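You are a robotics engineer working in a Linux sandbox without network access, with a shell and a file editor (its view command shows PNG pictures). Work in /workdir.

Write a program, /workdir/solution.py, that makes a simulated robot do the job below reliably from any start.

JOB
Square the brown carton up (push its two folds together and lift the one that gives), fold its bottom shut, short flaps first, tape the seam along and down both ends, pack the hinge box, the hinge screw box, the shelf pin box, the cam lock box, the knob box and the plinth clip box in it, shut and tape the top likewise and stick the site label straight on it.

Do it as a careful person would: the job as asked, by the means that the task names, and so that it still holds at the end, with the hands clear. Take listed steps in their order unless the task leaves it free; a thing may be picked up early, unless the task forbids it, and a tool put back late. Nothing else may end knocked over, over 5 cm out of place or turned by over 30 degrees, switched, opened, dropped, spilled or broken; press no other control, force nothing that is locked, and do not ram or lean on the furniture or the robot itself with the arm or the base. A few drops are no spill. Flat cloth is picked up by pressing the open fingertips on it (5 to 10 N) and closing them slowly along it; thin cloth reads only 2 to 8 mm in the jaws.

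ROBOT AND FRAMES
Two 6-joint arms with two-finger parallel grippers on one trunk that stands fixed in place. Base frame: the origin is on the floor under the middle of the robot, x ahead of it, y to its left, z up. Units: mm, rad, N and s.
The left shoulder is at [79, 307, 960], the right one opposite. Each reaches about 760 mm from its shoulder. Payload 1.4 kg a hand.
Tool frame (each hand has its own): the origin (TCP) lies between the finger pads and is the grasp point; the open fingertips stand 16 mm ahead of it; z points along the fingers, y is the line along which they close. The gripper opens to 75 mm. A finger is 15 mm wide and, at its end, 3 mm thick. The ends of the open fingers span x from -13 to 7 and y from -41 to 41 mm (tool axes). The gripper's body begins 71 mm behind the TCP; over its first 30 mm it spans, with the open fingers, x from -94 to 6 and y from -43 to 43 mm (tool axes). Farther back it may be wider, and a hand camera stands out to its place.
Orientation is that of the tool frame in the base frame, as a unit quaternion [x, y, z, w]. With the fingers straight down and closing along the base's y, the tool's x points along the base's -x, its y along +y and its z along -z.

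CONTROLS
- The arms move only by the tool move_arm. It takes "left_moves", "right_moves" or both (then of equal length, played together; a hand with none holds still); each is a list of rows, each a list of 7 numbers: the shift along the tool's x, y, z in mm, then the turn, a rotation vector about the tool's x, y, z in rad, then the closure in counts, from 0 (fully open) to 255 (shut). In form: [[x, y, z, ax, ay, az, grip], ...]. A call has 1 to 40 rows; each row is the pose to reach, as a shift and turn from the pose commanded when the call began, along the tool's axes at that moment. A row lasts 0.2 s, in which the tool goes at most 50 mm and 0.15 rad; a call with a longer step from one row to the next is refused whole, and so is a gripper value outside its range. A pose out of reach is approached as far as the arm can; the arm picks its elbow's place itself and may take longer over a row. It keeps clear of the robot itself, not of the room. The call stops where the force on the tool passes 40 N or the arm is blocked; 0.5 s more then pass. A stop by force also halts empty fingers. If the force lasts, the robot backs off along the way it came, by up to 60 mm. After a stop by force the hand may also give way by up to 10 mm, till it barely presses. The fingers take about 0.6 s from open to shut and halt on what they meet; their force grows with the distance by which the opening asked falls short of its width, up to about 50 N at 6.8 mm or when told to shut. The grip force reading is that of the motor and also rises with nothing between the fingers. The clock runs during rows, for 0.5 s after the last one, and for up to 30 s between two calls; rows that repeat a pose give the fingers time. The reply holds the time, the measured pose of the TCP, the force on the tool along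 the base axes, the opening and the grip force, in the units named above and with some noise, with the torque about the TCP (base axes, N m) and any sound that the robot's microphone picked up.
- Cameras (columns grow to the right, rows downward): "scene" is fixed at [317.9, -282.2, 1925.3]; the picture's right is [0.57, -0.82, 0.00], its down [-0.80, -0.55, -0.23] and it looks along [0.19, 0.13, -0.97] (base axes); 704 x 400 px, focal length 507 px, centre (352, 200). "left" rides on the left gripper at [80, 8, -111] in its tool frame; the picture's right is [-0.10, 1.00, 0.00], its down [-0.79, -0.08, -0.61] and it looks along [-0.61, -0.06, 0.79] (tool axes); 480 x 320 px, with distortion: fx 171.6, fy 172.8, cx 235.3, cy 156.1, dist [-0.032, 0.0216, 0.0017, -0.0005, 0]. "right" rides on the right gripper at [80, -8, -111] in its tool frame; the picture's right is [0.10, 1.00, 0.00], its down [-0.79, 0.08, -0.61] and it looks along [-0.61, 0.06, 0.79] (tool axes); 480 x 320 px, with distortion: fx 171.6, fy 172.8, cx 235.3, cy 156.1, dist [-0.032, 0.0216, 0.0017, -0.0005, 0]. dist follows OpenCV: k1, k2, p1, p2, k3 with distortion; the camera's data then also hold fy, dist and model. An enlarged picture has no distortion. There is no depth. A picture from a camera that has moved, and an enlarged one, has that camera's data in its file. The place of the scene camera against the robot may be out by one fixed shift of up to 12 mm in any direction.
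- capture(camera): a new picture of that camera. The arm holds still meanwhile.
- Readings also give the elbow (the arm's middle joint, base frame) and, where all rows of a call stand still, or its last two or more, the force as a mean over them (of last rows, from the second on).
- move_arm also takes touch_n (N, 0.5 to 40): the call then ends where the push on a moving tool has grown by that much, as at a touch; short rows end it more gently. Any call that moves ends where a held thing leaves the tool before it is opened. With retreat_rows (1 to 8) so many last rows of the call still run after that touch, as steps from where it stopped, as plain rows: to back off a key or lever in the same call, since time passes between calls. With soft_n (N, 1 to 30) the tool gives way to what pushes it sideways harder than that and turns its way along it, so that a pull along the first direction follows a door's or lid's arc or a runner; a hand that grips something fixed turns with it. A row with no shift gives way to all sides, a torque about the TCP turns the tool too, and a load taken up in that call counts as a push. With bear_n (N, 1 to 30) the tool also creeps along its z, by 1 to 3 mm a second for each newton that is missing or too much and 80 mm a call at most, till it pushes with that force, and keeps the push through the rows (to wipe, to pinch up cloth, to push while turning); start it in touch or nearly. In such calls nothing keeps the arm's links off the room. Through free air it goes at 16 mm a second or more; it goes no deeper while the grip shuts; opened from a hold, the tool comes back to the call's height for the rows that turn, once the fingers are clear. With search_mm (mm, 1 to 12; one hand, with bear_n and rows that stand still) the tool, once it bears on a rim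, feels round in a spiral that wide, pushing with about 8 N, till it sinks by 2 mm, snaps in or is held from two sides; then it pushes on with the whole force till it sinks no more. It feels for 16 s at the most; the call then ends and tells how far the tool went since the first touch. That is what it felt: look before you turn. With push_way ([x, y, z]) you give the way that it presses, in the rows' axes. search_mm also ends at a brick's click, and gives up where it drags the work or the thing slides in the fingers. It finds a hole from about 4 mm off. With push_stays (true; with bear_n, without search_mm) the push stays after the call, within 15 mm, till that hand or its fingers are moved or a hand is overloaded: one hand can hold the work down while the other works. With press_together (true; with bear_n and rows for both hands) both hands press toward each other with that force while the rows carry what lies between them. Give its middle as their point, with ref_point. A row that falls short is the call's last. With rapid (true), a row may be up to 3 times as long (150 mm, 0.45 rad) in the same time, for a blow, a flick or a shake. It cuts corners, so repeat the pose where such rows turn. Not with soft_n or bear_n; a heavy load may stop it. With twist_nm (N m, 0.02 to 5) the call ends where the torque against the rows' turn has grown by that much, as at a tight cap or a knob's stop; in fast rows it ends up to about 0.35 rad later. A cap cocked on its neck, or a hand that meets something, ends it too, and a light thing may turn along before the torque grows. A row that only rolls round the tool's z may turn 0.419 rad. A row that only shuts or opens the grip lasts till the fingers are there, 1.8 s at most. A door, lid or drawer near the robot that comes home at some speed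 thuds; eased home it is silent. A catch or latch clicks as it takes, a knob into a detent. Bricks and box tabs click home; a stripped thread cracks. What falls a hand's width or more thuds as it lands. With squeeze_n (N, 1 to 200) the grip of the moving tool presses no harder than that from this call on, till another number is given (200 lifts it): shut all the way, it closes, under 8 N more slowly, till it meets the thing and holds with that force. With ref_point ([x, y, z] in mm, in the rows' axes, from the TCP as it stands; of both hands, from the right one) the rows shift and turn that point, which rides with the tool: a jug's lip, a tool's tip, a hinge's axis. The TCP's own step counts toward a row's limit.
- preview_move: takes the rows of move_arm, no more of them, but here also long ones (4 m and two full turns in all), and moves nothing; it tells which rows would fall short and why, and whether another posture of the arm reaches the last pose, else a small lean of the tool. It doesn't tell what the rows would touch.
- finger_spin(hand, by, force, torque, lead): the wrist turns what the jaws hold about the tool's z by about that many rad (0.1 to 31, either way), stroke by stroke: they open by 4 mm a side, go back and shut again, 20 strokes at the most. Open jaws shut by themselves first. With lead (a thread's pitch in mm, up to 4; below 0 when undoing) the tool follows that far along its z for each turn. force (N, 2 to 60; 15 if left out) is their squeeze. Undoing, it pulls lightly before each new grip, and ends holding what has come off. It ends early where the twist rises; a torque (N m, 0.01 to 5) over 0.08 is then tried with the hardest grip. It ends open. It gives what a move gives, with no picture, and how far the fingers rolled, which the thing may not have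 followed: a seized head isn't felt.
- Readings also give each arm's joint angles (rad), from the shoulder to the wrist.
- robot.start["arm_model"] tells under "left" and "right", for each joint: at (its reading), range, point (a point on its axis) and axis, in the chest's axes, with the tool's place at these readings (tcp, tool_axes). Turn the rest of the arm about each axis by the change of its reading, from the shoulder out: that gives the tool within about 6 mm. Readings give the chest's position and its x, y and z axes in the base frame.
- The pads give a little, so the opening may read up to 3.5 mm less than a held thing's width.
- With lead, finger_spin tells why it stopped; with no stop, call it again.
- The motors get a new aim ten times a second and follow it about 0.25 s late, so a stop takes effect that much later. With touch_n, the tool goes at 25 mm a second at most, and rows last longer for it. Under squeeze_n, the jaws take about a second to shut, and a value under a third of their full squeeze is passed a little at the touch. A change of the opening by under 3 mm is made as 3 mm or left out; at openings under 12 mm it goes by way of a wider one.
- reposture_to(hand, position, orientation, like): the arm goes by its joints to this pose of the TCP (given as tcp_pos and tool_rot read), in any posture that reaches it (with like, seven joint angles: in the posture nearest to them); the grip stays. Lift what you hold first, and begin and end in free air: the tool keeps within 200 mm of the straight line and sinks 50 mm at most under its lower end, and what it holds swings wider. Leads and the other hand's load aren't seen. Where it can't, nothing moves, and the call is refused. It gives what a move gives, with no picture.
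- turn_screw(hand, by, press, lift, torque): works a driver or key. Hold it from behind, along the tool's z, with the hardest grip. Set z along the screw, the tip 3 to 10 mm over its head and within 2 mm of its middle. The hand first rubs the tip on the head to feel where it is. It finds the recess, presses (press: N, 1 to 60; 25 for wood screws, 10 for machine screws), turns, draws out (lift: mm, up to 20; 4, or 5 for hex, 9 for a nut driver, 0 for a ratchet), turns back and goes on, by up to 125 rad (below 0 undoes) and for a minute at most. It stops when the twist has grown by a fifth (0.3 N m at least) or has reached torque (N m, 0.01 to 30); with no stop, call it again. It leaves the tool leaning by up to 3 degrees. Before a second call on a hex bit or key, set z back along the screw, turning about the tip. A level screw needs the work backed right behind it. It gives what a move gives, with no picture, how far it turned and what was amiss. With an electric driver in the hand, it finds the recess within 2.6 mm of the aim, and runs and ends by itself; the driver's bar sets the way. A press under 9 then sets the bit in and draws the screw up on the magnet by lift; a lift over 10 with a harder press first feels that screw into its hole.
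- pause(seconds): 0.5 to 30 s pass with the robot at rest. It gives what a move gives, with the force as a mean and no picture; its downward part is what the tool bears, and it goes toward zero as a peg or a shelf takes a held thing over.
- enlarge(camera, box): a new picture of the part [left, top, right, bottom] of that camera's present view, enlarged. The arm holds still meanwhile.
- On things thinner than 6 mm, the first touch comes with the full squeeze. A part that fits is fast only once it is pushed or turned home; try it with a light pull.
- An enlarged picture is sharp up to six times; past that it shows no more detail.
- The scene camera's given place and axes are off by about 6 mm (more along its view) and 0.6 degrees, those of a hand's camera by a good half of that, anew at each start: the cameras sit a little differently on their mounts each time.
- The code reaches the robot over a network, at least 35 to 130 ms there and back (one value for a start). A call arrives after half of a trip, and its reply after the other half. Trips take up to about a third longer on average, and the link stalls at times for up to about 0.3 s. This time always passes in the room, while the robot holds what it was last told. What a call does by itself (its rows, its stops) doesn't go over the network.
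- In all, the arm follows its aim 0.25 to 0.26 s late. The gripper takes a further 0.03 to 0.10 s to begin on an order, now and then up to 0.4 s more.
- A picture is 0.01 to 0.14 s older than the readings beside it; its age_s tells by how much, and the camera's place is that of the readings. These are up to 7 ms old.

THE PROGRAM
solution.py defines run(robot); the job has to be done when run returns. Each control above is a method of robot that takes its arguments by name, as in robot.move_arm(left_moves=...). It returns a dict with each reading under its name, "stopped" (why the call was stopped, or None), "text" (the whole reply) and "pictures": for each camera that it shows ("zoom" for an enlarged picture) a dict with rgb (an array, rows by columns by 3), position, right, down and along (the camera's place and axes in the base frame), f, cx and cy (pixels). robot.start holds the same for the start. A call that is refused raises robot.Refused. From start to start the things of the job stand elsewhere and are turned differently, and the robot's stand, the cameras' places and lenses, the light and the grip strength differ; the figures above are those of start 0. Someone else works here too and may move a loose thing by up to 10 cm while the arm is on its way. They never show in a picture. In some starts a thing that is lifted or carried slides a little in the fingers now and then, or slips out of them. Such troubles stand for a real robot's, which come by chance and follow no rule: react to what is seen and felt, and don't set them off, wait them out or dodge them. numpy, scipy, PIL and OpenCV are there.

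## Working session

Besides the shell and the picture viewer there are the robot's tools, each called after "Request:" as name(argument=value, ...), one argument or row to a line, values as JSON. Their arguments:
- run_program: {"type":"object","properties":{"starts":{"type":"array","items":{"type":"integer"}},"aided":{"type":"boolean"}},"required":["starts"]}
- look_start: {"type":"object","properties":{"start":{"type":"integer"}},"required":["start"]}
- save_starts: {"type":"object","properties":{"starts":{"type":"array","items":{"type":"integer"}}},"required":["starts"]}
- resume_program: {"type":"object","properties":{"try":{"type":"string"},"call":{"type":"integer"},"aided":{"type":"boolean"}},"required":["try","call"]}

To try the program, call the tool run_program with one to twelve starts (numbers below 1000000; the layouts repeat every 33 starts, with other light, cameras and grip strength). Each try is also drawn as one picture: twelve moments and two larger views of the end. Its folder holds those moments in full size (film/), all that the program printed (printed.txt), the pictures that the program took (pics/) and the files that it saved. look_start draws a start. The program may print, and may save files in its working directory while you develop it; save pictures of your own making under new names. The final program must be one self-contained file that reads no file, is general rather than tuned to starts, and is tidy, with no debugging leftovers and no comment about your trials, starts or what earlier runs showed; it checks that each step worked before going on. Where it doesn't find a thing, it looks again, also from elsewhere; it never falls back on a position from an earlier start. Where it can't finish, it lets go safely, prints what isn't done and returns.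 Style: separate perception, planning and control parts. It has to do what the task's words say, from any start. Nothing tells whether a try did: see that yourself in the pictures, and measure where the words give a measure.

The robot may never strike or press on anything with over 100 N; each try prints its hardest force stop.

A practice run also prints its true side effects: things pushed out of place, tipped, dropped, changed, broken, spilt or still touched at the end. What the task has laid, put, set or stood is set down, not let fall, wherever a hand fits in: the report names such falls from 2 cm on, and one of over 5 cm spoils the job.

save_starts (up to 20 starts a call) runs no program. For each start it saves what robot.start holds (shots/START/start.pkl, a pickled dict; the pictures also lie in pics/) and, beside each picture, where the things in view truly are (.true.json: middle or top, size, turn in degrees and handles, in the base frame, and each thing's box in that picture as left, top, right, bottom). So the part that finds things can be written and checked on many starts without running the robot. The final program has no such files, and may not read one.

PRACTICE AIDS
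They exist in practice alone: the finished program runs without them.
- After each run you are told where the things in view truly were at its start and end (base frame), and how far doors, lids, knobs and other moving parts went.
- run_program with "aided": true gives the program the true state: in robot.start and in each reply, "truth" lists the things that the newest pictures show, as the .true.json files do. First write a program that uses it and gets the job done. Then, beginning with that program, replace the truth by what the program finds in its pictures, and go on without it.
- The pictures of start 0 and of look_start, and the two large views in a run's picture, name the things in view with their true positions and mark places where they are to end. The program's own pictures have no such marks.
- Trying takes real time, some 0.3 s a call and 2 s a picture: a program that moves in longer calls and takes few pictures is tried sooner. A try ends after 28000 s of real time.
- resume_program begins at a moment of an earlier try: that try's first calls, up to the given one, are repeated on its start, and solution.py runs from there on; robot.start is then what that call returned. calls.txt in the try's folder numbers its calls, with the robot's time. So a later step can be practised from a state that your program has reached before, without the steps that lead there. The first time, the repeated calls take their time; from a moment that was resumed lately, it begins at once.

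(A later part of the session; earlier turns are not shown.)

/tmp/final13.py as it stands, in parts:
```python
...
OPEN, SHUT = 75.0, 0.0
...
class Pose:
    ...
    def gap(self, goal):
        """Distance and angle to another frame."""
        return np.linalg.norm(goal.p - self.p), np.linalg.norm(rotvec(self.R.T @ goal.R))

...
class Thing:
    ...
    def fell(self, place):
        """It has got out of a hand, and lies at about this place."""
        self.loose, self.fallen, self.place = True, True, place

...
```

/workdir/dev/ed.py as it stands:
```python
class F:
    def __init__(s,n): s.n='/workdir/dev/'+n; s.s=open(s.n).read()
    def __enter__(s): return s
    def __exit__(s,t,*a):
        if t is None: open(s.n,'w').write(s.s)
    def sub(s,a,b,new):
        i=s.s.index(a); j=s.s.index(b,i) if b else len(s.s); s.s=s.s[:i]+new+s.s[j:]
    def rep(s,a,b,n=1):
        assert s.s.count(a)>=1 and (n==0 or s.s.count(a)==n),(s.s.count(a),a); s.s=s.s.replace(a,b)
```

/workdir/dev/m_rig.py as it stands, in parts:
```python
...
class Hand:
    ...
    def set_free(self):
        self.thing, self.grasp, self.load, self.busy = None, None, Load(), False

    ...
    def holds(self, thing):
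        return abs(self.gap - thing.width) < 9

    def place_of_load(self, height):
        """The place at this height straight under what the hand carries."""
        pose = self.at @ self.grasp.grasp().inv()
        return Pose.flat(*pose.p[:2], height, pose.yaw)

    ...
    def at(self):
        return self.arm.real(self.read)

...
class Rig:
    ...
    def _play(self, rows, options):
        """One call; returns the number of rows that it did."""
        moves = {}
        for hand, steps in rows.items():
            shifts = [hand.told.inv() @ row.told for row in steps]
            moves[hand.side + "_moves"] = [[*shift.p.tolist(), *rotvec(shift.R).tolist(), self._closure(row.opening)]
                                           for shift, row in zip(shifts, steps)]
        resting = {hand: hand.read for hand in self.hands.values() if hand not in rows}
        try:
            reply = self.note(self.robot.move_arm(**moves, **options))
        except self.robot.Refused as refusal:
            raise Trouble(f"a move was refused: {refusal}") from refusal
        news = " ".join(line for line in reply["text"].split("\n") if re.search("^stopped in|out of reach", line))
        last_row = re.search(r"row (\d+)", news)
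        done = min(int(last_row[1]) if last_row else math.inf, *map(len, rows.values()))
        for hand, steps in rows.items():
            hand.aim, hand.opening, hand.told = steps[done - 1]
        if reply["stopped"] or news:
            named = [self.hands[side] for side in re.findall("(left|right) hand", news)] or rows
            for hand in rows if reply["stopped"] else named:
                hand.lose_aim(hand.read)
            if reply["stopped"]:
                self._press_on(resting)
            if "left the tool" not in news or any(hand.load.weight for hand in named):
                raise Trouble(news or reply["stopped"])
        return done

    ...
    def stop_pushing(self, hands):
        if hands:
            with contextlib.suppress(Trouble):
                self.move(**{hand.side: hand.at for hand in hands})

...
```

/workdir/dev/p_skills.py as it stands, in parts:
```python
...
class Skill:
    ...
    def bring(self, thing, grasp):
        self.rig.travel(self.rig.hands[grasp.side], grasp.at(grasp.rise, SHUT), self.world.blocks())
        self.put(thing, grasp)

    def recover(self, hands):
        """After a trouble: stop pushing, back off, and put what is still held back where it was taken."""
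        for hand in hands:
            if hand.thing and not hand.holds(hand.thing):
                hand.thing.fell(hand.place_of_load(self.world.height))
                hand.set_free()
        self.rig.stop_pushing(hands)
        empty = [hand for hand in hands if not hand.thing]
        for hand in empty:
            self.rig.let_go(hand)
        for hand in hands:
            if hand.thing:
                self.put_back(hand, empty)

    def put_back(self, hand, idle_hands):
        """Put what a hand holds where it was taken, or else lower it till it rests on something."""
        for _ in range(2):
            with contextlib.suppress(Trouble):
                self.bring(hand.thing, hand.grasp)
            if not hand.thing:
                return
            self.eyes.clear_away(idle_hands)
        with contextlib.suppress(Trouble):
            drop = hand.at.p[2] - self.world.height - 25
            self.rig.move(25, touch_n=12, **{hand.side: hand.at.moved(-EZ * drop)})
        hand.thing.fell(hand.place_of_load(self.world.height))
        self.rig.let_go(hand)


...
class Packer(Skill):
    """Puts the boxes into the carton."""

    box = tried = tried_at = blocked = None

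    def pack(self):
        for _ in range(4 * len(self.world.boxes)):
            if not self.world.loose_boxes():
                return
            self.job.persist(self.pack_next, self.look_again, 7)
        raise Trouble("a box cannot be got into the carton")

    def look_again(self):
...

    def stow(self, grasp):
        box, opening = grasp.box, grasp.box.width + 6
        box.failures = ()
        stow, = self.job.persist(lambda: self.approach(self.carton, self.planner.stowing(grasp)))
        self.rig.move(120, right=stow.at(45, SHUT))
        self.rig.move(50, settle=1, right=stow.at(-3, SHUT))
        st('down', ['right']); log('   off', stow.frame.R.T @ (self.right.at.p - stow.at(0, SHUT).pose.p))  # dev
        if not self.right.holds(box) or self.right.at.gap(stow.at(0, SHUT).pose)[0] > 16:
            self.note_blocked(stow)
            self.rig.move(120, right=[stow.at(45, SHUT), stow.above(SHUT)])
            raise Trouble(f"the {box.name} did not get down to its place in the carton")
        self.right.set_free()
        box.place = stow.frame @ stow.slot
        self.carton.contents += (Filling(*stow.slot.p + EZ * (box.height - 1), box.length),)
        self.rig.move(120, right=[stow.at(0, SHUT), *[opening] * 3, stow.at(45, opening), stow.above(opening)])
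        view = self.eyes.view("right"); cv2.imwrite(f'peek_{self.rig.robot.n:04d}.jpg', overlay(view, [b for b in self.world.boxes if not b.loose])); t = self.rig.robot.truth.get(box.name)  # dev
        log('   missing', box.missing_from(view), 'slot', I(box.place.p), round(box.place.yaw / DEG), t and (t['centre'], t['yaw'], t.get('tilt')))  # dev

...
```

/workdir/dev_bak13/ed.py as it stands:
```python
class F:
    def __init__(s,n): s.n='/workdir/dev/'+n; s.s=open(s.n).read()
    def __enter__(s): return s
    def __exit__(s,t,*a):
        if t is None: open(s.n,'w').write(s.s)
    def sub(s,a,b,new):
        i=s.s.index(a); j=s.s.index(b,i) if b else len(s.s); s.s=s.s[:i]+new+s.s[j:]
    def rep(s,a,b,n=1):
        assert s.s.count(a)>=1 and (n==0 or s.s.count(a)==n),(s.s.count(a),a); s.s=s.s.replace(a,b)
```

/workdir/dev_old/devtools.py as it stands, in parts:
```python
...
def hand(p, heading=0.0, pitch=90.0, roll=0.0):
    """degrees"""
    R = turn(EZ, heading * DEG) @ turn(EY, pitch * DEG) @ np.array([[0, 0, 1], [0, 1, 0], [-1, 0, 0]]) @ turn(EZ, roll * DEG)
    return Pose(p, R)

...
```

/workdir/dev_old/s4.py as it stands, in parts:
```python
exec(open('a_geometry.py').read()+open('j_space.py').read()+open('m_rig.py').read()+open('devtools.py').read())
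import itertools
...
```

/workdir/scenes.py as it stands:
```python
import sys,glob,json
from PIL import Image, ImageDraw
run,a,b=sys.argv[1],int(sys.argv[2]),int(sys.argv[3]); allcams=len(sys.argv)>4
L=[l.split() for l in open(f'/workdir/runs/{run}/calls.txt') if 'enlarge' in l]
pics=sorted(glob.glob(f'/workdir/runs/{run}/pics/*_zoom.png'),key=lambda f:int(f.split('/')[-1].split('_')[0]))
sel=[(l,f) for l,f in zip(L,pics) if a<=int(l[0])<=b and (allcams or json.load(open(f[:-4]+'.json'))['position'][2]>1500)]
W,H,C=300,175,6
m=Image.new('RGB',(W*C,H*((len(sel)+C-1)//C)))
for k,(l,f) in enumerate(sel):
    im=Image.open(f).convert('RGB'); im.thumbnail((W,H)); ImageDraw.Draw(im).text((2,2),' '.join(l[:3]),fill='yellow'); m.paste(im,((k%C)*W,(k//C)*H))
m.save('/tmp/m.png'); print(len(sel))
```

```bash
cd /workdir/runs; for d in 0[6-9]?_start* 1??_start*; do [ -f $d/log.txt ] && grep -B1 "!!.*left the tool" $d/log.txt | grep -v "^--" | sed -E 's/np.float64//; s/ by [a-z]+ \[.*//; s/: the held.*//; s/ lag.*//; s/stopped in//' | paste - - | sed "s/^/$d /"; done | cut -c1-130 | sed -E 's/\[[0-9]+\] +//; s/!! [0-9]+//; s/[ \t]+/ /g'
```

```text
061_start7 truth: carton 379,-299,876 yaw -70.0 tilt 90, bw 92, lbf 131, lw 88, rbf 133, rw 88 row 8 (right hand)
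069_start0 truth: carton 393,-327,876 yaw -68.0 tilt 90, bw 92, lbf 124, lw 88, rbf 136, rw 88 row 8 (right hand)
069_start1 truth: carton 374,-294,876 yaw -70.0 tilt 90, bw 92, lbf 132, lw 88, rbf 131 row 8 (right hand)
069_start3 truth: carton 401,-320,876 yaw -69.0 tilt 90, bw 92, lbf 124, lw 88, rbf 136, rw 88 row 8 (right hand)
069_start4 truth: carton 379,-300,876 yaw -71.0 tilt 90, bw 92, lbf 131, lw 88, rbf 132, rw 88 row 8 (right hand)
069_start4 truth: carton 376,-298,876 yaw -70.0 tilt 90, bw 92, lbf 136, lw 88 row 9 (right hand)
069_start4 truth: carton 541,-243,792 yaw -70.0 tilt 90, bbf 90, bw 92, fbf 90, lbf 90, ltf 135, lw 88 row 9 (right
069_start5 truth: carton 392,-298,876 yaw -70.0 tilt 90, bw 92, lbf 130, lw 88, rbf 131, rw 88 row 8 (right hand)
069_start6 saw hinge box row 6 (right hand)
069_start7 truth: carton 378,-295,876 yaw -71.0 tilt 90, bw 92, lbf 132, lw 88, rbf 134, rw 88 row 8 (right hand)
073_start0 truth: carton 395,-330,876 yaw -70.0 tilt 90, bw 92, lbf 124, lw 88, rbf 136, rw 88 row 8 (right hand)
073_start0 truth: carton 393,-331,876 yaw -69.0 tilt 90, bw 92, lbf 136, lw 88 row 9 (right hand)
073_start1 truth: carton 373,-293,876 yaw -70.0 tilt 90, bw 92, lbf 132, lw 88, rbf 131 row 8 (right hand)
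073_start1 truth: carton 528,-209,792 yaw -67.0 tilt 90, bbf 90, bw 91, fbf 90, lbf 90, ltf 133, lw 89 row 9 (right
073_start2 saw hinge screw box row 6 (right hand)
073_start2 saw cam lock box row 6 (right hand)
073_start2 truth: carton 549,-238,792 yaw -69.0 tilt 90, bbf 90, bw 91, fbf 90, lbf 90, ltf 135, lw 89 row 9 (right
073_start7 truth: carton 377,-299,876 yaw -70.0 tilt 90, bw 92, lbf 132, lw 88, rbf 133, rw 88 row 8 (right hand)
073_start8 truth: carton 380,-298,876 yaw -69.0 tilt 90, bw 92, lbf 132, lw 88, rbf 134, rw 88 row 8 (right hand)
079_start0 truth: carton 388,-346,876 yaw -67.0 tilt 90, bw 92, lbf 118, lw 88, rbf 136, rw 88 row 8 (right hand)
079_start0 truth: carton 391,-345,876 yaw -68.0 tilt 90, bw 92, lbf 136, lw 88 row 9 (right hand)
079_start10 truth: carton 382,-342,876 yaw -67.0 tilt 90, bw 92, lbf 125, lw 88, rbf 135, rw 88 row 8 (right hand)
079_start11 truth: carton 384,-335,876 yaw -66.0 tilt 90, bw 92, lbf 124, lw 88, rbf 132, rw 88 row 8 (right hand)
079_start11 truth: carton 386,-332,876 yaw -67.0 tilt 90, bw 92, lbf 131, lw 88 row 9 (right hand)
079_start11 truth: carton 546,-264,792 yaw -66.0 tilt 90, bbf 90, bw 92, fbf 90, lbf 90, ltf 133, lw 88 row 9 (righ
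079_start5 truth: carton 385,-333,876 yaw -68.0 tilt 90, bw 92, lbf 124, lw 88, rbf 133, rw 88 row 8 (right hand)
079_start5 truth: carton 536,-266,792 yaw -66.0 tilt 90, bbf 90, bw 92, fbf 90, lbf 90, ltf 131, lw 88 row 9 (right
079_start6 truth: carton 371,-335,876 yaw -70.0 tilt 90, bw 92, lbf 124, lw 88, rbf 134 row 8 (right hand)
079_start6 saw tape gun row 7 (right hand)
079_start9 truth: carton 372,-332,876 yaw -68.0 tilt 90, bw 92, lbf 124, lw 88, rbf 132, rw 88 row 8 (right hand)
079_start9 saw hinge screw box row 6 (right hand)
079_start9 plan Stow(0) 1.00 row 1 (right hand)
081_start0 truth: carton 389,-346,876 yaw -67.0 tilt 90, bw 92, lbf 118, lw 88, rbf 136, rw 88 row 8 (right hand)
081_start0 truth: carton 391,-345,876 yaw -67.0 tilt 90, bw 92, lbf 136, lw 88 row 9 (right hand)
081_start0 plan Stroke() 1.00 row 10 (right hand)
081_start1 truth: carton 380,-320,876 yaw -68.0 tilt 90, bw 92, lbf 124, lw 88, rbf 133 row 8 (right hand)
081_start1 truth: carton 584,-243,792 yaw -66.0 tilt 90, bbf 90, bw 91, fbf 90, lbf 90, ltf 134, lw 89 row 9 (right
081_start10 truth: carton 382,-340,876 yaw -67.0 tilt 90, bw 92, lbf 125, lw 88, rbf 134, rw 88 row 8 (right hand)
081_start10 lifted | l tip 512,90,816 row 5 (left hand)
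081_start10 truth: carton 541,-259,792 yaw -65.0 tilt 90, bbf 90, bw 92, fbf 90, lbf 90, ltf 135, lw 88 row 9 (righ
081_start12 truth: carton 380,-329,876 yaw -72.0 tilt 90, bw 92, lbf 124, lw 88, rbf 133, rw 88 row 8 (right hand)
081_start13 truth: carton 375,-326,876 yaw -67.0 tilt 90, bw 92, lbf 125, lw 88, rbf 131, rw 88 row 8 (right hand)
081_start13 lifted | l tip 521,155,814 row 6 (left hand)
081_start14 truth: carton 379,-324,876 yaw -69.0 tilt 90, bw 92, lbf 124, lw 88, rbf 132, rw 88 row 8 (right hand)
081_start6 truth: carton 371,-334,876 yaw -70.0 tilt 90, bw 92, lbf 123, lw 88, rbf 134 row 8 (right hand)
081_start7 truth: carton 371,-316,876 yaw -69.0 tilt 90, bw 92, lbf 130, lw 88, rbf 133, rw 88 row 8 (right hand)
083_start0 lifted | r tip 425,-638,823 row 5 (right hand)
084_start0 lifted | r tip 425,-636,823 row 5 (right hand)
085_start12 truth: carton 530,-282,792 yaw -67.0 tilt 90, bbf 90, bw 92, fbf 90, lbf 90, ltf 134, lw 88 row 9 (righ
085_start13 truth: carton 374,-325,876 yaw -67.0 tilt 90, bw 92, lbf 125, lw 88, rbf 131, rw 88 row 8 (right hand)
085_start13 plan Stow(0) 1.00 row 5 (right hand)
085_start15 truth: carton 381,-330,876 yaw -69.0 tilt 90, bw 92, lbf 124, lw 88, rbf 130, rw 88 row 8 (right hand)
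085_start16 truth: carton 370,-322,876 yaw -70.0 tilt 90, bw 92, lbf 124, lw 88, rbf 130, rw 88 row 8 (right hand)
085_start17 truth: carton 373,-334,876 yaw -67.0 tilt 90, bw 92, lbf 124, lw 88, rbf 135 row 8 (right hand)
085_start17 truth: carton 371,-329,876 yaw -67.0 tilt 90, bw 92, lbf 134, lw 88 row 9 (right hand)
085_start18 truth: carton 370,-330,876 yaw -67.0 tilt 90, bw 92, lbf 126, lw 88, rbf 134, rw 88 row 8 (right hand)
085_start18 heard: snap !! 354 heard: thud | row 15 (right hand)
085_start19 truth: carton 372,-335,876 yaw -67.0 tilt 90, bw 92, lbf 124, lw 88, rbf 130, rw 88 row 8 (right hand)
085_start19 saw knob box row 6 (right hand)
086_start17 truth: carton 377,-332,876 yaw -68.0 tilt 90, bw 92, lbf 124, lw 88, rbf 136 row 8 (right hand)
086_start17 truth: carton 523,-284,792 yaw -65.0 tilt 90, bbf 90, bw 91, fbf 90, lbf 90, ltf 134, lw 89 row 9 (righ
086_start18 truth: carton 375,-326,876 yaw -68.0 tilt 90, bw 92, lbf 125, lw 88, rbf 134, rw 88 row 8 (right hand)
086_start18 truth: carton 546,-302,792 yaw -67.0 tilt 90, bbf 90, bw 92, fbf 90, lbf 90, ltf 132, lw 88 row 9 (righ
086_start33 truth: carton 393,-346,876 yaw -69.0 tilt 90, bw 92, lbf 117, lw 88, rbf 136 row 8 (right hand)
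086_start33 truth: carton 391,-343,876 yaw -68.0 tilt 90, bw 92, lbf 134, lw 88 row 9 (right hand)
086_start36 truth: carton 384,-325,876 yaw -70.0 tilt 90, bw 92, lbf 125, lw 88, rbf 133, rw 88 row 8 (right hand)
086_start37 truth: carton 363,-331,876 yaw -67.0 tilt 90, bw 92, lbf 134, lw 88 row 9 (right hand)
086_start37 truth: carton 556,-255,792 yaw -66.0 tilt 90, bbf 90, bw 92, fbf 90, lbf 90, ltf 135, lw 88 row 9 (righ
086_start38 truth: carton 383,-331,876 yaw -68.0 tilt 90, bw 92, lbf 124, lw 88, rbf 134 row 8 (right hand)
086_start41 truth: carton 378,-333,876 yaw -69.0 tilt 90, bw 92, lbf 124, lw 88, rbf 134, rw 88 row 8 (right hand)
086_start41 truth: carton 578,-278,792 yaw -68.0 tilt 90, bbf 90, bw 91, fbf 90, lbf 90, ltf 134, lw 89 row 9 (righ
090_start21 truth: carton 376,-321,876 yaw -67.0 tilt 90, bw 92, lbf 125, lw 88, rbf 134, rw 88 row 8 (right hand)
090_start21 truth: carton 378,-324,876 yaw -67.0 tilt 90, bw 92, lbf 134, lw 88 row 9 (right hand)
090_start21 truth: carton 549,-263,792 yaw -66.0 tilt 90, bbf 90, bw 92, fbf 90, lbf 90, ltf 133, lw 88 row 9 (righ
090_start22 truth: carton 562,-303,792 yaw -66.0 tilt 90, bbf 90, bw 91, fbf 90, lbf 90, ltf 130, lw 89 row 9 (righ
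091_start34 truth: carton 376,-326,876 yaw -67.0 tilt 90, bw 92, lbf 124, lw 88, rbf 134, rw 88 row 8 (right hand)
091_start34 lifted | l tip 324,273,821 row 6 (left hand)
091_start45 truth: carton 556,-266,792 yaw -66.0 tilt 90, bbf 90, bw 92, fbf 90, lbf 90, ltf 135, lw 88 row 9 (righ
091_start46 truth: carton 378,-329,876 yaw -67.0 tilt 90, bw 92, lbf 124, lw 88, rbf 134 row 8 (right hand)
098_start39 truth: carton 542,-274,792 yaw -66.0 tilt 90, bbf 90, bw 90, fbf 90, lbf 90, ltf 131, lw 90 row 9 (righ
098_start44 truth: carton 383,-329,876 yaw -67.0 tilt 90, bw 92, lbf 125, lw 88, rbf 133, rw 88 row 8 (right hand)
098_start44 truth: carton 572,-284,792 yaw -69.0 tilt 90, bbf 90, bw 91, fbf 90, lbf 90, ltf 131, lw 89 row 9 (righ
098_start50 truth: carton 369,-330,876 yaw -69.0 tilt 90, bw 92, lbf 124, lw 88, rbf 133, rw 88 row 8 (right hand)
098_start50 truth: carton 522,-288,792 yaw -67.0 tilt 90, bbf 90, bw 92, fbf 90, lbf 90, ltf 133, lw 88 row 9 (righ
098_start51 truth: carton 372,-327,876 yaw -67.0 tilt 90, bw 92, lbf 125, lw 88, rbf 134 row 8 (right hand)
098_start51 saw hinge screw box row 4 (left hand)
098_start52 truth: carton 370,-333,876 yaw -68.0 tilt 90, bw 92, lbf 125, lw 88, rbf 133, rw 88 row 8 (right hand)
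098_start52 truth: carton 559,-279,792 yaw -67.0 tilt 90, bbf 90, bw 91, fbf 90, lbf 90, ltf 132, lw 89 row 9 (righ
098_start53 truth: carton 375,-333,876 yaw -67.0 tilt 90, bw 92, lbf 124, lw 88, rbf 132, rw 88 row 8 (right hand)
098_start53 truth: carton 375,-332,876 yaw -67.0 tilt 90, bw 92, lbf 132, lw 88 row 9 (right hand)
098_start53 truth: carton 576,-287,792 yaw -66.0 tilt 90, bbf 90, bw 92, fbf 90, lbf 90, ltf 133, lw 88 row 9 (righ
101_start28 truth: carton 381,-337,876 yaw -68.0 tilt 90, bw 92, lbf 124, lw 88, rbf 134 row 8 (right hand)
101_start28 saw hinge screw box row 4 (right hand)
101_start31 truth: carton 387,-320,876 yaw -73.0 tilt 90, bw 92, lbf 124, lw 88, rbf 134, rw 88 row 8 (right hand)
101_start31 saw carton row 9 (right hand)
102_start28 truth: carton 383,-336,876 yaw -67.0 tilt 90, bw 92, lbf 124, lw 88, rbf 135 row 8 (right hand)
102_start31 truth: carton 386,-321,876 yaw -72.0 tilt 90, bw 92, lbf 124, lw 88, rbf 132, rw 88 row 8 (right hand)
102_start31 saw carton row 9 (right hand)
102_start6 saw hinge box row 6 (left hand)
102_start6 saw knob box row 5 (right hand)
105_start25 truth: carton 568,-227,943 yaw -61.0 tilt 164, fbf 90, lbf 90, lw 88 row 2 (right hand)
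109_start33 truth: carton 391,-348,876 yaw -69.0 tilt 90, bw 92, lbf 118, lw 88, rbf 136 row 8 (right hand)
109_start33 truth: carton 547,-272,792 yaw -67.0 tilt 90, bbf 90, bw 92, fbf 90, lbf 90, ltf 133, lw 88 row 9 (righ
109_start34 truth: carton 378,-327,876 yaw -67.0 tilt 90, bw 92, lbf 124, lw 88, rbf 134, rw 88 row 8 (right hand)
109_start34 truth: carton 592,-237,792 yaw -70.0 tilt 90, bbf 90, bw 91, fbf 90, lbf 90, ltf 134, lw 89 row 10 (rig
109_start37 truth: carton 365,-330,876 yaw -67.0 tilt 90, bw 92, lbf 135, lw 88 row 9 (right hand)
109_start41 truth: carton 375,-334,876 yaw -69.0 tilt 90, bw 92, lbf 124, lw 88, rbf 135, rw 88 row 8 (right hand)
109_start41 truth: carton 578,-281,792 yaw -68.0 tilt 90, bbf 90, bw 92, fbf 90, lbf 90, ltf 136, lw 88 row 9 (righ
109_start42 truth: carton 544,-267,792 yaw -66.0 tilt 90, bbf 90, bw 91, fbf 90, lbf 90, ltf 131, lw 89 row 9 (righ
109_start45 truth: carton 380,-329,876 yaw -71.0 tilt 90, bw 92, lbf 136, lw 88 row 9 (right hand)
109_start61 truth: carton 383,-335,876 yaw -67.0 tilt 90, bw 92, lbf 125, lw 88, rbf 135, rw 88 row 8 (right hand)
111_start30 truth: carton 393,-330,876 yaw -69.0 tilt 90, bw 92, lbf 124, lw 88, rbf 132, rw 88 row 8 (right hand)
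111_start63 truth: carton 385,-322,876 yaw -68.0 tilt 90, bw 92, lbf 124, lw 88, rbf 132, rw 88 row 8 (right hand)
111_start63 truth: carton 383,-313,876 yaw -68.0 tilt 90, bw 92, lbf 132, lw 88 row 9 (right hand)
111_start63 truth: carton 578,-258,792 yaw -66.0 tilt 90, bbf 90, bw 92, fbf 90, lbf 90, ltf 133, lw 88 row 9 (righ
113_start72 truth: carton 374,-336,876 yaw -68.0 tilt 90, bw 92, lbf 124, lw 88, rbf 135, rw 88 row 8 (right hand)
113_start76 truth: carton 384,-343,876 yaw -67.0 tilt 90, bw 92, lbf 118, lw 88, rbf 136, rw 88 row 8 (right hand)
113_start76 plan Stow(7) 1.00 row 3 (right hand)
113_start77 truth: carton 384,-335,876 yaw -69.0 tilt 90, bw 92, lbf 124, lw 88, rbf 133 row 8 (right hand)
113_start77 truth: carton 571,-282,792 yaw -70.0 tilt 90, bbf 90, bw 92, fbf 90, lbf 90, ltf 133, lw 88 row 9 (righ
113_start79 truth: carton 379,-318,876 yaw -68.0 tilt 90, bw 92, lbf 132, lw 88 row 9 (right hand)
113_start79 saw plinth clip box row 6 (right hand)
113_start82 truth: carton 560,-303,792 yaw -70.0 tilt 90, bbf 90, bw 92, fbf 90, lbf 90, ltf 132, lw 88 row 9 (righ
113_start83 truth: carton 367,-328,876 yaw -70.0 tilt 90, bw 92, lbf 124, lw 88, rbf 133, rw 88 row 8 (right hand)
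113_start84 truth: carton 372,-326,876 yaw -68.0 tilt 90, bw 92, lbf 124, lw 88, rbf 135 row 8 (right hand)
121_start104 truth: carton 582,-280,792 yaw -66.0 tilt 90, bbf 90, bw 91, fbf 90, lbf 90, ltf 128, lw 89 row 9 (rig
121_start94 truth: carton 567,-306,792 yaw -67.0 tilt 90, bbf 90, bw 91, fbf 90, lbf 90, ltf 132, lw 89 row 9 (righ
121_start95 truth: carton 369,-328,876 yaw -71.0 tilt 90, bw 92, lbf 125, lw 88, rbf 131, rw 88 row 8 (right hand)
121_start95 truth: carton 368,-327,876 yaw -72.0 tilt 90, bw 92, lbf 132, lw 88 row 9 (right hand)
121_start95 truth: carton 557,-290,792 yaw -68.0 tilt 90, bbf 90, bw 92, fbf 90, lbf 90, ltf 134, lw 88 row 9 (righ
123_start106 truth: carton 373,-326,876 yaw -71.0 tilt 90, bw 92, lbf 124, lw 88, rbf 134, rw 88 row 8 (right hand)
123_start106 truth: carton 368,-326,876 yaw -69.0 tilt 90, bw 92, lbf 133, lw 88 row 9 (right hand)
123_start106 truth: carton 560,-261,792 yaw -70.0 tilt 90, bbf 90, bw 92, fbf 90, lbf 90, ltf 136, lw 88 row 9 (rig
123_start109 truth: carton 381,-345,876 yaw -68.0 tilt 90, bw 92, lbf 124, lw 88, rbf 133 row 8 (right hand)
123_start109 truth: carton 378,-344,876 yaw -66.0 tilt 90, bw 92, lbf 134, lw 88 row 9 (right hand)
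123_start109 truth: carton 556,-277,792 yaw -66.0 tilt 90, bbf 90, bw 92, fbf 90, lbf 90, ltf 135, lw 88 row 9 (rig
123_start110 truth: carton 389,-333,876 yaw -67.0 tilt 90, bw 92, lbf 125, lw 88, rbf 133, rw 88 row 8 (right hand)
123_start110 truth: carton 392,-327,876 yaw -69.0 tilt 90, bw 92, lbf 134, lw 88 row 9 (right hand)
123_start112 truth: carton 376,-326,876 yaw -68.0 tilt 90, bw 92, lbf 124, lw 88, rbf 133, rw 88 row 8 (right hand)
123_start112 truth: carton 380,-317,876 yaw -69.0 tilt 90, bw 92, lbf 134, lw 88 row 9 (right hand)
123_start112 held [-0.9 2.3] -0.24 1.00 roller [-0.9 2.3 -0.7] row 6 (right hand)
123_start112 truth: carton 563,-263,792 yaw -67.0 tilt 90, bbf 90, bw 92, fbf 90, lbf 90, ltf 134, lw 88 row 9 (rig
123_start113 truth: carton 382,-335,881 yaw -67.0 tilt 90, bbf -2, lw 82, rbf 28, rw 82 row 17 (right hand)
123_start113 truth: carton 402,-342,876 yaw -72.0 tilt 90, lbf 122, lw 88, rbf 133, rw 88 row 8 (right hand)
123_start113 truth: carton 391,-319,876 yaw -73.0 tilt 90, bw 92, lbf 134, lw 88 row 9 (right hand)
123_start114 truth: carton 382,-330,876 yaw -68.0 tilt 90, bw 92, lbf 125, lw 88, rbf 131, rw 88 row 8 (right hand)
123_start114 truth: carton 383,-323,876 yaw -70.0 tilt 90, bw 92, lbf 132, lw 88 row 9 (right hand)
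123_start114 truth: carton 588,-249,792 yaw -67.0 tilt 90, bbf 90, bw 92, fbf 90, lbf 90, ltf 134, lw 88 row 10 (ri
123_start128 truth: carton 370,-331,876 yaw -71.0 tilt 90, bw 92, lbf 124, lw 88, rbf 129 row 8 (right hand)
123_start128 truth: carton 370,-328,876 yaw -72.0 tilt 90, bw 92, lbf 132, lw 88 row 9 (right hand)
123_start128 truth: carton 564,-285,792 yaw -68.0 tilt 90, bbf 90, bw 92, fbf 90, lbf 90, ltf 131, lw 88 row 9 (rig
123_start95 truth: carton 369,-326,876 yaw -71.0 tilt 90, bw 92, lbf 125, lw 88, rbf 131, rw 88 row 8 (right hand)
123_start95 truth: carton 367,-322,876 yaw -71.0 tilt 90, bw 92, lbf 133, lw 88 row 9 (right hand)
123_start95 truth: carton 555,-288,792 yaw -68.0 tilt 90, bbf 90, bw 92, fbf 90, lbf 90, ltf 134, lw 88 row 9 (righ
125_start113 truth: carton 388,-342,876 yaw -66.0 tilt 90, lbf 126, lw 88, rbf 134, rw 88 row 8 (right hand)
125_start113 truth: carton 389,-331,876 yaw -70.0 tilt 90, bw 92, lbf 136, lw 88 row 9 (right hand)
126_start110 truth: carton 575,-280,792 yaw -69.0 tilt 90, bbf 90, bw 92, fbf 90, lbf 90, ltf 131, lw 88 row 9 (rig
127_start115 truth: carton 374,-333,876 yaw -68.0 tilt 90, bw 92, lbf 124, lw 88, rbf 132, rw 88 row 8 (right hand)
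127_start115 truth: carton 371,-325,876 yaw -69.0 tilt 90, bw 92, lbf 134, lw 88 row 9 (right hand)
127_start116 truth: carton 371,-330,876 yaw -68.0 tilt 90, bw 92, lbf 125, lw 88, rbf 134, rw 88 row 8 (right hand)
127_start116 truth: carton 371,-329,876 yaw -69.0 tilt 90, bw 92, lbf 134, lw 88 row 9 (right hand)
127_start116 truth: carton 523,-281,792 yaw -67.0 tilt 90, bbf 90, bw 92, fbf 90, lbf 90, ltf 134, lw 88 row 9 (rig
127_start117 truth: carton 553,-312,792 yaw -69.0 tilt 90, bbf 90, bw 91, fbf 90, lbf 90, ltf 134, lw 89 row 9 (rig
127_start118 truth: carton 378,-336,876 yaw -67.0 tilt 90, bw 92, lbf 124, lw 88, rbf 132, rw 88 row 8 (right hand)
127_start118 truth: carton 375,-335,876 yaw -67.0 tilt 90, bw 92, lbf 132, lw 88 row 9 (right hand)
127_start118 truth: carton 567,-266,792 yaw -67.0 tilt 90, bbf 90, bw 92, fbf 90, lbf 90, ltf 134, lw 88 row 9 (rig
127_start119 truth: carton 375,-336,876 yaw -68.0 tilt 90, bw 92, lbf 125, lw 88, rbf 130, rw 88 row 8 (right hand)
127_start119 truth: carton 375,-333,876 yaw -68.0 tilt 90, bw 92, lbf 132, lw 88 row 9 (right hand)
127_start120 truth: carton 374,-328,876 yaw -68.0 tilt 90, bw 92, lbf 124, lw 88, rbf 132, rw 88 row 8 (right hand)
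127_start120 truth: carton 558,-269,792 yaw -67.0 tilt 90, bbf 90, bw 90, fbf 90, lbf 90, ltf 132, lw 90 row 9 (rig
127_start121 truth: carton 385,-331,876 yaw -68.0 tilt 90, bw 92, lbf 124, lw 88, rbf 132, rw 88 row 8 (right hand)
127_start121 truth: carton 383,-326,876 yaw -68.0 tilt 90, bw 92, lbf 134, lw 88 row 9 (right hand)
127_start121 truth: carton 578,-302,792 yaw -66.0 tilt 90, bbf 90, bw 92, fbf 90, lbf 90, ltf 133, lw 88 row 9 (rig
127_start122 truth: carton 389,-328,876 yaw -67.0 tilt 90, bw 92, lbf 125, lw 88, rbf 135, rw 88 row 8 (right hand)
127_start122 truth: carton 393,-324,876 yaw -69.0 tilt 90, bw 92, lbf 134, lw 88 row 9 (right hand)
127_start122 truth: carton 542,-267,792 yaw -67.0 tilt 90, bbf 90, bw 92, fbf 90, lbf 90, ltf 132, lw 88 row 9 (rig
130_start123 truth: carton 365,-323,876 yaw -67.0 tilt 90, bw 92, lbf 124, lw 88, rbf 131, rw 88 row 8 (right hand)
130_start123 truth: carton 365,-324,876 yaw -68.0 tilt 90, bw 92, lbf 132, lw 88 row 9 (right hand)
130_start123 truth: carton 548,-290,792 yaw -70.0 tilt 90, bbf 90, bw 92, fbf 90, lbf 90, ltf 131, lw 88 row 9 (rig
130_start124 truth: carton 391,-332,876 yaw -68.0 tilt 90, bw 92, lbf 125, lw 88, rbf 133, rw 88 row 8 (right hand)
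130_start124 truth: carton 389,-333,876 yaw -67.0 tilt 90, bw 92, lbf 134, lw 88 row 9 (right hand)
130_start124 saw plinth clip box row 6 (right hand)
130_start125 truth: carton 380,-326,876 yaw -67.0 tilt 90, bw 92, lbf 124, lw 88, rbf 133, rw 88 row 8 (right hand)
130_start125 truth: carton 377,-332,876 yaw -63.0 tilt 90, bw 92, lbf 132, lw 88 row 9 (right hand)
130_start125 saw knob box row 6 (left hand)
130_start125 truth: carton 542,-250,792 yaw -68.0 tilt 90, bbf 90, bw 92, fbf 90, lbf 90, ltf 135, lw 88 row 9 (rig
130_start126 truth: carton 379,-333,876 yaw -66.0 tilt 90, bw 92, lbf 124, lw 88, rbf 130, rw 88 row 8 (right hand)
130_start126 truth: carton 557,-281,792 yaw -66.0 tilt 90, bbf 90, bw 92, fbf 90, lbf 90, ltf 131, lw 88 row 9 (rig
130_start127 lifted | l tip 370,221,819 row 7 (left hand)
130_start127 plan Stow(7) 1.00 heard: thud | row 6 (right hand)
130_start127 truth: carton 563,-302,792 yaw -66.0 tilt 90, bbf 90, bw 91, fbf 90, lbf 90, ltf 131, lw 89 row 9 (rig
130_start129 truth: carton 386,-323,876 yaw -66.0 tilt 90, bw 92, lbf 124, lw 88, rbf 131, rw 88 row 8 (right hand)
130_start129 truth: carton 384,-319,876 yaw -66.0 tilt 90, bw 92, lbf 132, lw 88 row 9 (right hand)
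130_start129 saw hinge screw box row 5 (right hand)
130_start129 plan Stow(0) 1.00 row 4 (right hand)
130_start129 truth: carton 577,-265,792 yaw -66.0 tilt 90, bbf 90, bw 92, fbf 90, lbf 90, ltf 134, lw 88 row 9 (rig
130_start130 truth: carton 389,-312,876 yaw -70.0 tilt 90, bw 92, lbf 124, lw 88, rbf 134, rw 88 row 8 (right hand)
130_start130 truth: carton 387,-308,876 yaw -69.0 tilt 90, bw 92, lbf 136, lw 88 row 9 (right hand)
130_start130 truth: carton 568,-300,792 yaw -68.0 tilt 90, bbf 90, bw 92, fbf 90, lbf 90, ltf 136, lw 88 row 9 (rig
130_start131 truth: carton 385,-331,876 yaw -66.0 tilt 90, bw 92, lbf 124, lw 88, rbf 129, rw 88 row 8 (right hand)
130_start131 truth: carton 383,-326,876 yaw -67.0 tilt 90, bw 92, lbf 130, lw 88 row 9 (right hand)
130_start131 truth: carton 580,-224,792 yaw -66.0 tilt 90, bbf 90, bw 91, fbf 90, lbf 90, ltf 131, lw 89 row 9 (rig
131_start132 truth: carton 388,-345,876 yaw -71.0 tilt 90, bw 92, lbf 118, lw 88, rbf 133 row 8 (right hand)
131_start132 truth: carton 387,-342,876 yaw -71.0 tilt 90, bw 92, lbf 133, lw 88 row 9 (right hand)
131_start132 saw knob box row 6 (left hand)
131_start132 truth: carton 555,-265,792 yaw -66.0 tilt 90, bbf 90, bw 92, fbf 90, lbf 90, ltf 134, lw 88 row 9 (rig
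131_start133 truth: carton 386,-327,876 yaw -68.0 tilt 90, bw 92, lbf 124, lw 88, rbf 133, rw 88 row 8 (right hand)
131_start133 truth: carton 593,-247,792 yaw -71.0 tilt 90, bbf 90, bw 92, fbf 90, lbf 90, ltf 137, lw 88 row 10 (ri
131_start134 truth: carton 381,-334,876 yaw -67.0 tilt 90, bw 92, lbf 124, lw 88, rbf 132, rw 88 row 8 (right hand)
131_start134 truth: carton 380,-327,876 yaw -68.0 tilt 90, bw 92, lbf 133, lw 88 row 9 (right hand)
131_start134 held [4.5 2.7] -0.10 1.00 roller [ 4.5 2.7 -0.3] row 7 (right hand)
131_start135 truth: carton 394,-327,876 yaw -68.0 tilt 90, bw 92, lbf 124, lw 88, rbf 132, rw 88 row 8 (right hand)
131_start135 truth: carton 391,-325,876 yaw -68.0 tilt 90, bw 92, lbf 135, lw 88 row 9 (right hand)
131_start135 truth: carton 562,-280,792 yaw -67.0 tilt 90, bbf 90, bw 92, fbf 90, lbf 90, ltf 134, lw 88 row 9 (rig
131_start136 truth: carton 373,-335,876 yaw -68.0 tilt 90, bw 92, lbf 124, lw 88, rbf 128, rw 88 row 8 (right hand)
131_start136 truth: carton 373,-329,876 yaw -68.0 tilt 90, bw 92, lbf 129, lw 88 row 9 (right hand)
131_start136 truth: carton 544,-274,792 yaw -67.0 tilt 90, bbf 90, bw 90, fbf 90, lbf 90, ltf 131, lw 90 row 9 (rig
131_start137 truth: carton 384,-329,876 yaw -67.0 tilt 90, bw 92, lbf 125, lw 88, rbf 130, rw 88 row 8 (right hand)
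131_start137 truth: carton 383,-330,876 yaw -67.0 tilt 90, bw 92, lbf 131, lw 88 row 9 (right hand)
131_start137 truth: carton 569,-267,792 yaw -67.0 tilt 90, bbf 90, bw 92, fbf 90, lbf 90, ltf 131, lw 88 row 9 (rig
131_start138 truth: carton 373,-334,876 yaw -69.0 tilt 90, bw 92, lbf 124, lw 88, rbf 132 row 8 (right hand)
131_start138 truth: carton 370,-337,876 yaw -68.0 tilt 90, bw 92, lbf 131, lw 88 row 9 (right hand)
131_start139 truth: carton 377,-326,876 yaw -66.0 tilt 90, bw 92, lbf 131, lw 88 row 9 (right hand)
131_start139 truth: carton 535,-261,792 yaw -69.0 tilt 90, bbf 90, bw 91, fbf 90, lbf 90, ltf 132, lw 89 row 9 (rig
132_start138 truth: carton 561,-269,792 yaw -68.0 tilt 90, bbf 90, bw 92, fbf 90, lbf 90, ltf 132, lw 88 row 9 (rig
133_start140 truth: carton 376,-339,876 yaw -68.0 tilt 90, bw 92, lbf 124, lw 88, rbf 134, rw 88 row 8 (right hand)
133_start140 truth: carton 377,-339,876 yaw -68.0 tilt 90, bw 92, lbf 135, lw 88 row 9 (right hand)
133_start140 truth: carton 566,-273,792 yaw -70.0 tilt 90, bbf 90, bw 92, fbf 90, lbf 90, ltf 135, lw 88 row 9 (rig
133_start141 truth: carton 383,-328,876 yaw -67.0 tilt 90, bw 92, lbf 124, lw 88, rbf 132 row 8 (right hand)
133_start141 truth: carton 379,-327,876 yaw -67.0 tilt 90, bw 92, lbf 133, lw 88 row 9 (right hand)
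133_start141 truth: carton 541,-269,792 yaw -66.0 tilt 90, bbf 90, bw 92, fbf 90, lbf 90, ltf 134, lw 88 row 9 (rig
133_start142 truth: carton 382,-334,876 yaw -68.0 tilt 90, bw 92, lbf 130, lw 88 row 9 (right hand)
133_start142 saw hinge screw box row 6 (right hand)
133_start142 truth: carton 555,-281,792 yaw -66.0 tilt 90, bbf 90, bw 91, fbf 90, lbf 90, ltf 130, lw 89 row 9 (rig
133_start143 truth: carton 383,-330,876 yaw -67.0 tilt 90, bw 92, lbf 124, lw 88, rbf 133, rw 88 row 8 (right hand)
133_start143 truth: carton 380,-328,876 yaw -67.0 tilt 90, bw 92, lbf 134, lw 88 row 9 (right hand)
133_start143 lifted | l tip 333,318,822 row 1 (left hand)
133_start143 truth: carton 572,-280,792 yaw -70.0 tilt 90, bbf 90, bw 92, fbf 90, lbf 90, ltf 133, lw 88 row 9 (rig
133_start144 truth: carton 382,-323,876 yaw -71.0 tilt 90, bw 92, lbf 125, lw 88, rbf 133, rw 88 row 8 (right hand)
133_start145 truth: carton 376,-326,876 yaw -69.0 tilt 90, bw 92, lbf 124, lw 88, rbf 133 row 8 (right hand)
133_start145 truth: carton 564,-261,792 yaw -67.0 tilt 90, bbf 90, bw 92, fbf 90, lbf 90, ltf 136, lw 88 row 9 (rig
133_start146 truth: carton 382,-328,876 yaw -68.0 tilt 90, bw 92, lbf 125, lw 88, rbf 134, rw 88 row 8 (right hand)
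133_start146 truth: carton 387,-316,876 yaw -72.0 tilt 90, bw 92, lbf 134, lw 88 row 9 (right hand)
133_start146 saw cam lock box row 6 (left hand)
133_start146 truth: carton 565,-301,792 yaw -67.0 tilt 90, bbf 90, bw 92, fbf 90, lbf 90, ltf 134, lw 88 row 9 (rig
133_start147 truth: carton 388,-331,876 yaw -68.0 tilt 90, bw 92, lbf 124, lw 88, rbf 134, rw 88 row 8 (right hand)
133_start147 truth: carton 386,-325,876 yaw -69.0 tilt 90, bw 92, lbf 136, lw 88 row 9 (right hand)
133_start147 truth: carton 585,-259,792 yaw -68.0 tilt 90, bbf 90, bw 92, fbf 90, lbf 90, ltf 134, lw 88 row 9 (rig
138_start165 truth: carton 387,-343,876 yaw -69.0 tilt 90, bw 92, lbf 132, lw 88 row 9 (right hand)
138_start165 saw hinge screw box row 6 (right hand)
138_start165 saw cam lock box row 6 (left hand)
138_start166 truth: carton 382,-332,876 yaw -67.0 tilt 90, bw 92, lbf 123, lw 88, rbf 131, rw 88 row 8 (right hand)
138_start166 truth: carton 589,-244,792 yaw -70.0 tilt 90, bbf 90, bw 91, fbf 90, lbf 90, ltf 132, lw 89 row 10 (ri
```

```bash
cd /workdir; awk '$4=="reposture_to"' runs/142_start176/calls.txt; grep -l "did not get down" runs/*/printed.txt
```

```text
2 4.6 s reposture_to
4 8.4 s reposture_to
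87 156.6 s reposture_to
89 159.2 s reposture_to
151 270.0 s reposture_to
153 277.5 s reposture_to
164 289.7 s reposture_to
166 294.3 s reposture_to
501 814.5 s reposture_to
503 819.1 s reposture_to
runs/089_start22/printed.txt
runs/116_start94/printed.txt
runs/121_start105/printed.txt
runs/130_start127/printed.txt
runs/136_start160/printed.txt
runs/142_start172/printed.txt
```

```bash
cd /workdir; awk '$1>=60 && $1<=112 {printf "%s:%s:%s ", $1,$2,substr($4,1,1)}' runs/142_start176/calls.txt; python3 scenes.py 142_start176 62 112 all; grep -h "force on the tool passed" runs/1[0-9][0-9]_start*/printed.txt | cut -c1-100; grep -l "force on the tool passed" runs/1[0-9][0-9]_start*/printed.txt
```

```text
60:84.3:e 61:88.4:m 62:92.0:m 63:110.5:m 64:114.7:m 65:114.8:e 66:115.0:e 67:115.1:e 68:115.4:e 69:118.1:m 70:120.1:m 71:122.1:m 72:123.7:m 73:125.3:m 74:128.8:m 75:131.2:m 76:133.6:m 77:140.3:m 78:142.5:m 79:145.3:m 80:147.2:m 81:148.0:m 82:149.8:m 83:151.6:m 84:151.7:e 85:151.8:e 86:155.8:m 87:156.6:r 88:158.4:m 89:159.2:r 90:159.3:e 91:159.4:e 92:159.5:e 93:159.9:e 94:162.3:m 95:164.6:m 96:169.4:m 97:171.4:m 98:173.8:m 99:181.7:m 100:185.3:m 101:185.4:e 102:185.6:e 103:185.7:e 104:190.0:m 105:190.1:e 106:190.2:e 107:190.5:e 108:191.0:e 109:194.1:m 110:196.1:m 111:198.9:m 112:204.3:m 17
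Trying again, since stopped in row 5 (right hand): the force on the tool passed its limit at 40 N (t
Trying again, since stopped in row 7 (right hand): the force on the tool passed its limit at 40 N (t
Trying again, since stopped in row 7 (right hand): the force on the tool passed its limit at 40 N (t
Trying again, since stopped in row 7 (right hand): the force on the tool passed its limit at 40 N (t
runs/107_start61/printed.txt
runs/130_start125/printed.txt
runs/133_start143/printed.txt
runs/142_start176/printed.txt
```

View /tmp/m.png

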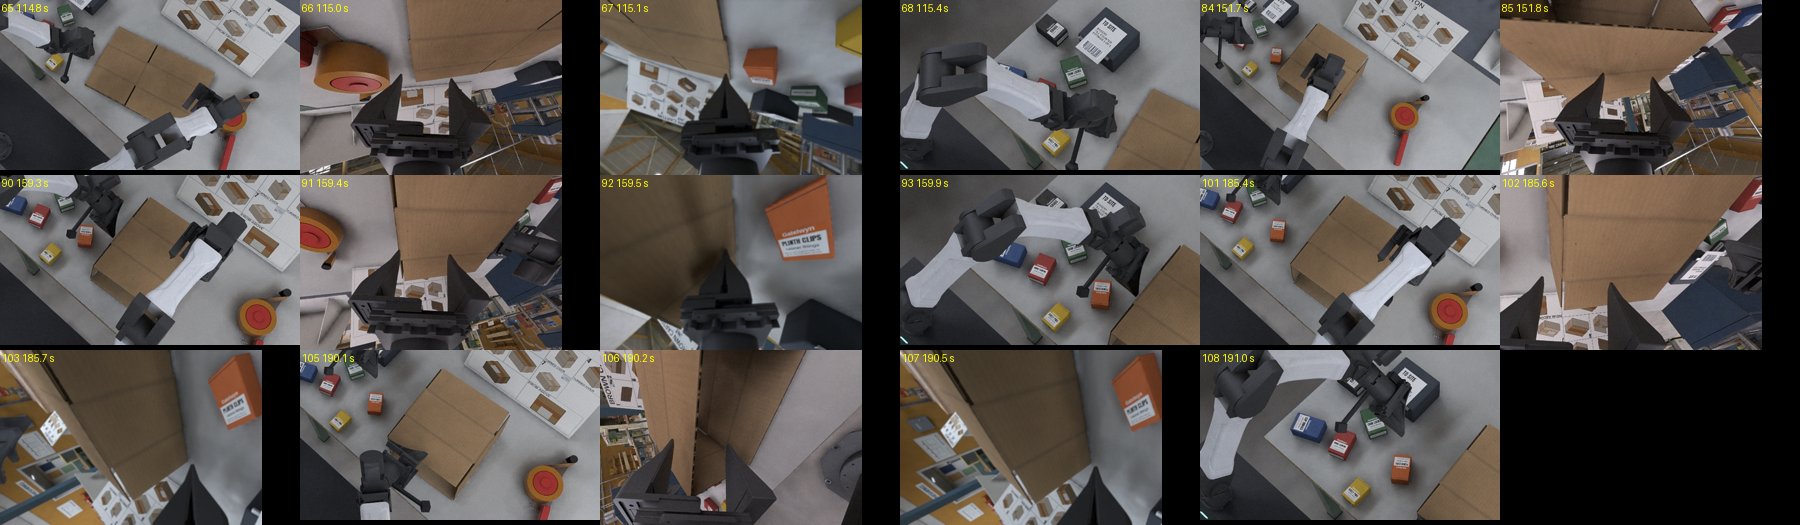

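```bash
cd /workdir; for r in 121_start105 130_start127; do grep -B3 -A2 "TROUBLE.*did not get down" runs/$r/log.txt | cut -c1-150; done; cd dev; python3 - <<'E'
exec(open('/workdir/dev/ed.py').read())
with F('p_skills.py') as f:
    f.rep('''        for hand in hands:
            if hand.thing and not hand.holds(hand.thing):
                hand.thing.fell(hand.place_of_load(self.world.height))
                hand.set_free()
        self.rig.stop_pushing(hands)
''','''        for hand in hands:
            hand.notice_loss(self.world.height)
        self.rig.stop_pushing(hands)
''')
    f.rep('''                self.bring(hand.thing, hand.grasp)
            if not hand.thing:
''','''                self.bring(hand.thing, hand.grasp)
            hand.notice_loss(self.world.height)
            if not hand.thing:
''')
    f.rep('''    box = tried = tried_at = blocked = None
''','''    LONGEST_SLIDE = 27.0
    box = tried = tried_at = blocked = None
''')
    f.rep('''    def stow(self, grasp):
''','''    def stow(self, grasp):
        """Set a held box down in the carton; the hand stops short by as much as the box has slid in the fingers."""
''')
    f.rep('''self.right.at.gap(stow.at(0, SHUT).pose)[0] > 16:''','''self.right.at.gap(stow.at(0, SHUT).pose)[0] > self.LONGEST_SLIDE:''')
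with F('m_rig.py') as f:
    f.rep('''    def place_of_load(self, height):''','''    def notice_loss(self, height):
        """If what it carried is gone, that has fallen to this height."""
        if self.thing and not self.holds(self.thing):
            self.thing.fell(self.place_of_load(height))
            self.set_free()

    def place_of_load(self, height):''')
E
```

```text
[382]  saw carton by srl [0.27, 0.93] at 467,-315/24 moved 0,0/-0.1 spread 91 flaps 2,-2,0,0
[384] down | r tip 504,-296,772 lag 10,2,13 push 1,0,-5 g49.3
   off [13.3 -2.9 12.6]
TROUBLE 385 the cam lock box did not get down to its place in the carton
    truth: carton 544,-282,792 yaw -66.0 tilt 90, bw 91, lw 89, rw 89
[394]  saw cam lock box by srl [0.52, 1.0] at 389,2/1 moved 2,2/0.1
[407]  saw carton by srl [0.19, 0.92] at 477,-330/24 moved -3,4/0.3 spread 92 flaps 3,-2,2,-3
[409] down | r tip 516,-317,782 lag 12,4,15 push 0,-1,-5 g45.1
   off [15.3 -2.4 15.1]
TROUBLE 410 the knob box did not get down to its place in the carton
    truth: carton 565,-300,792 yaw -66.0 tilt 90, bw 91, lw 89, rw 89
[419]  saw knob box by srl [0.43, 0.92] at 330,30/1 moved 0,0/0.1
```

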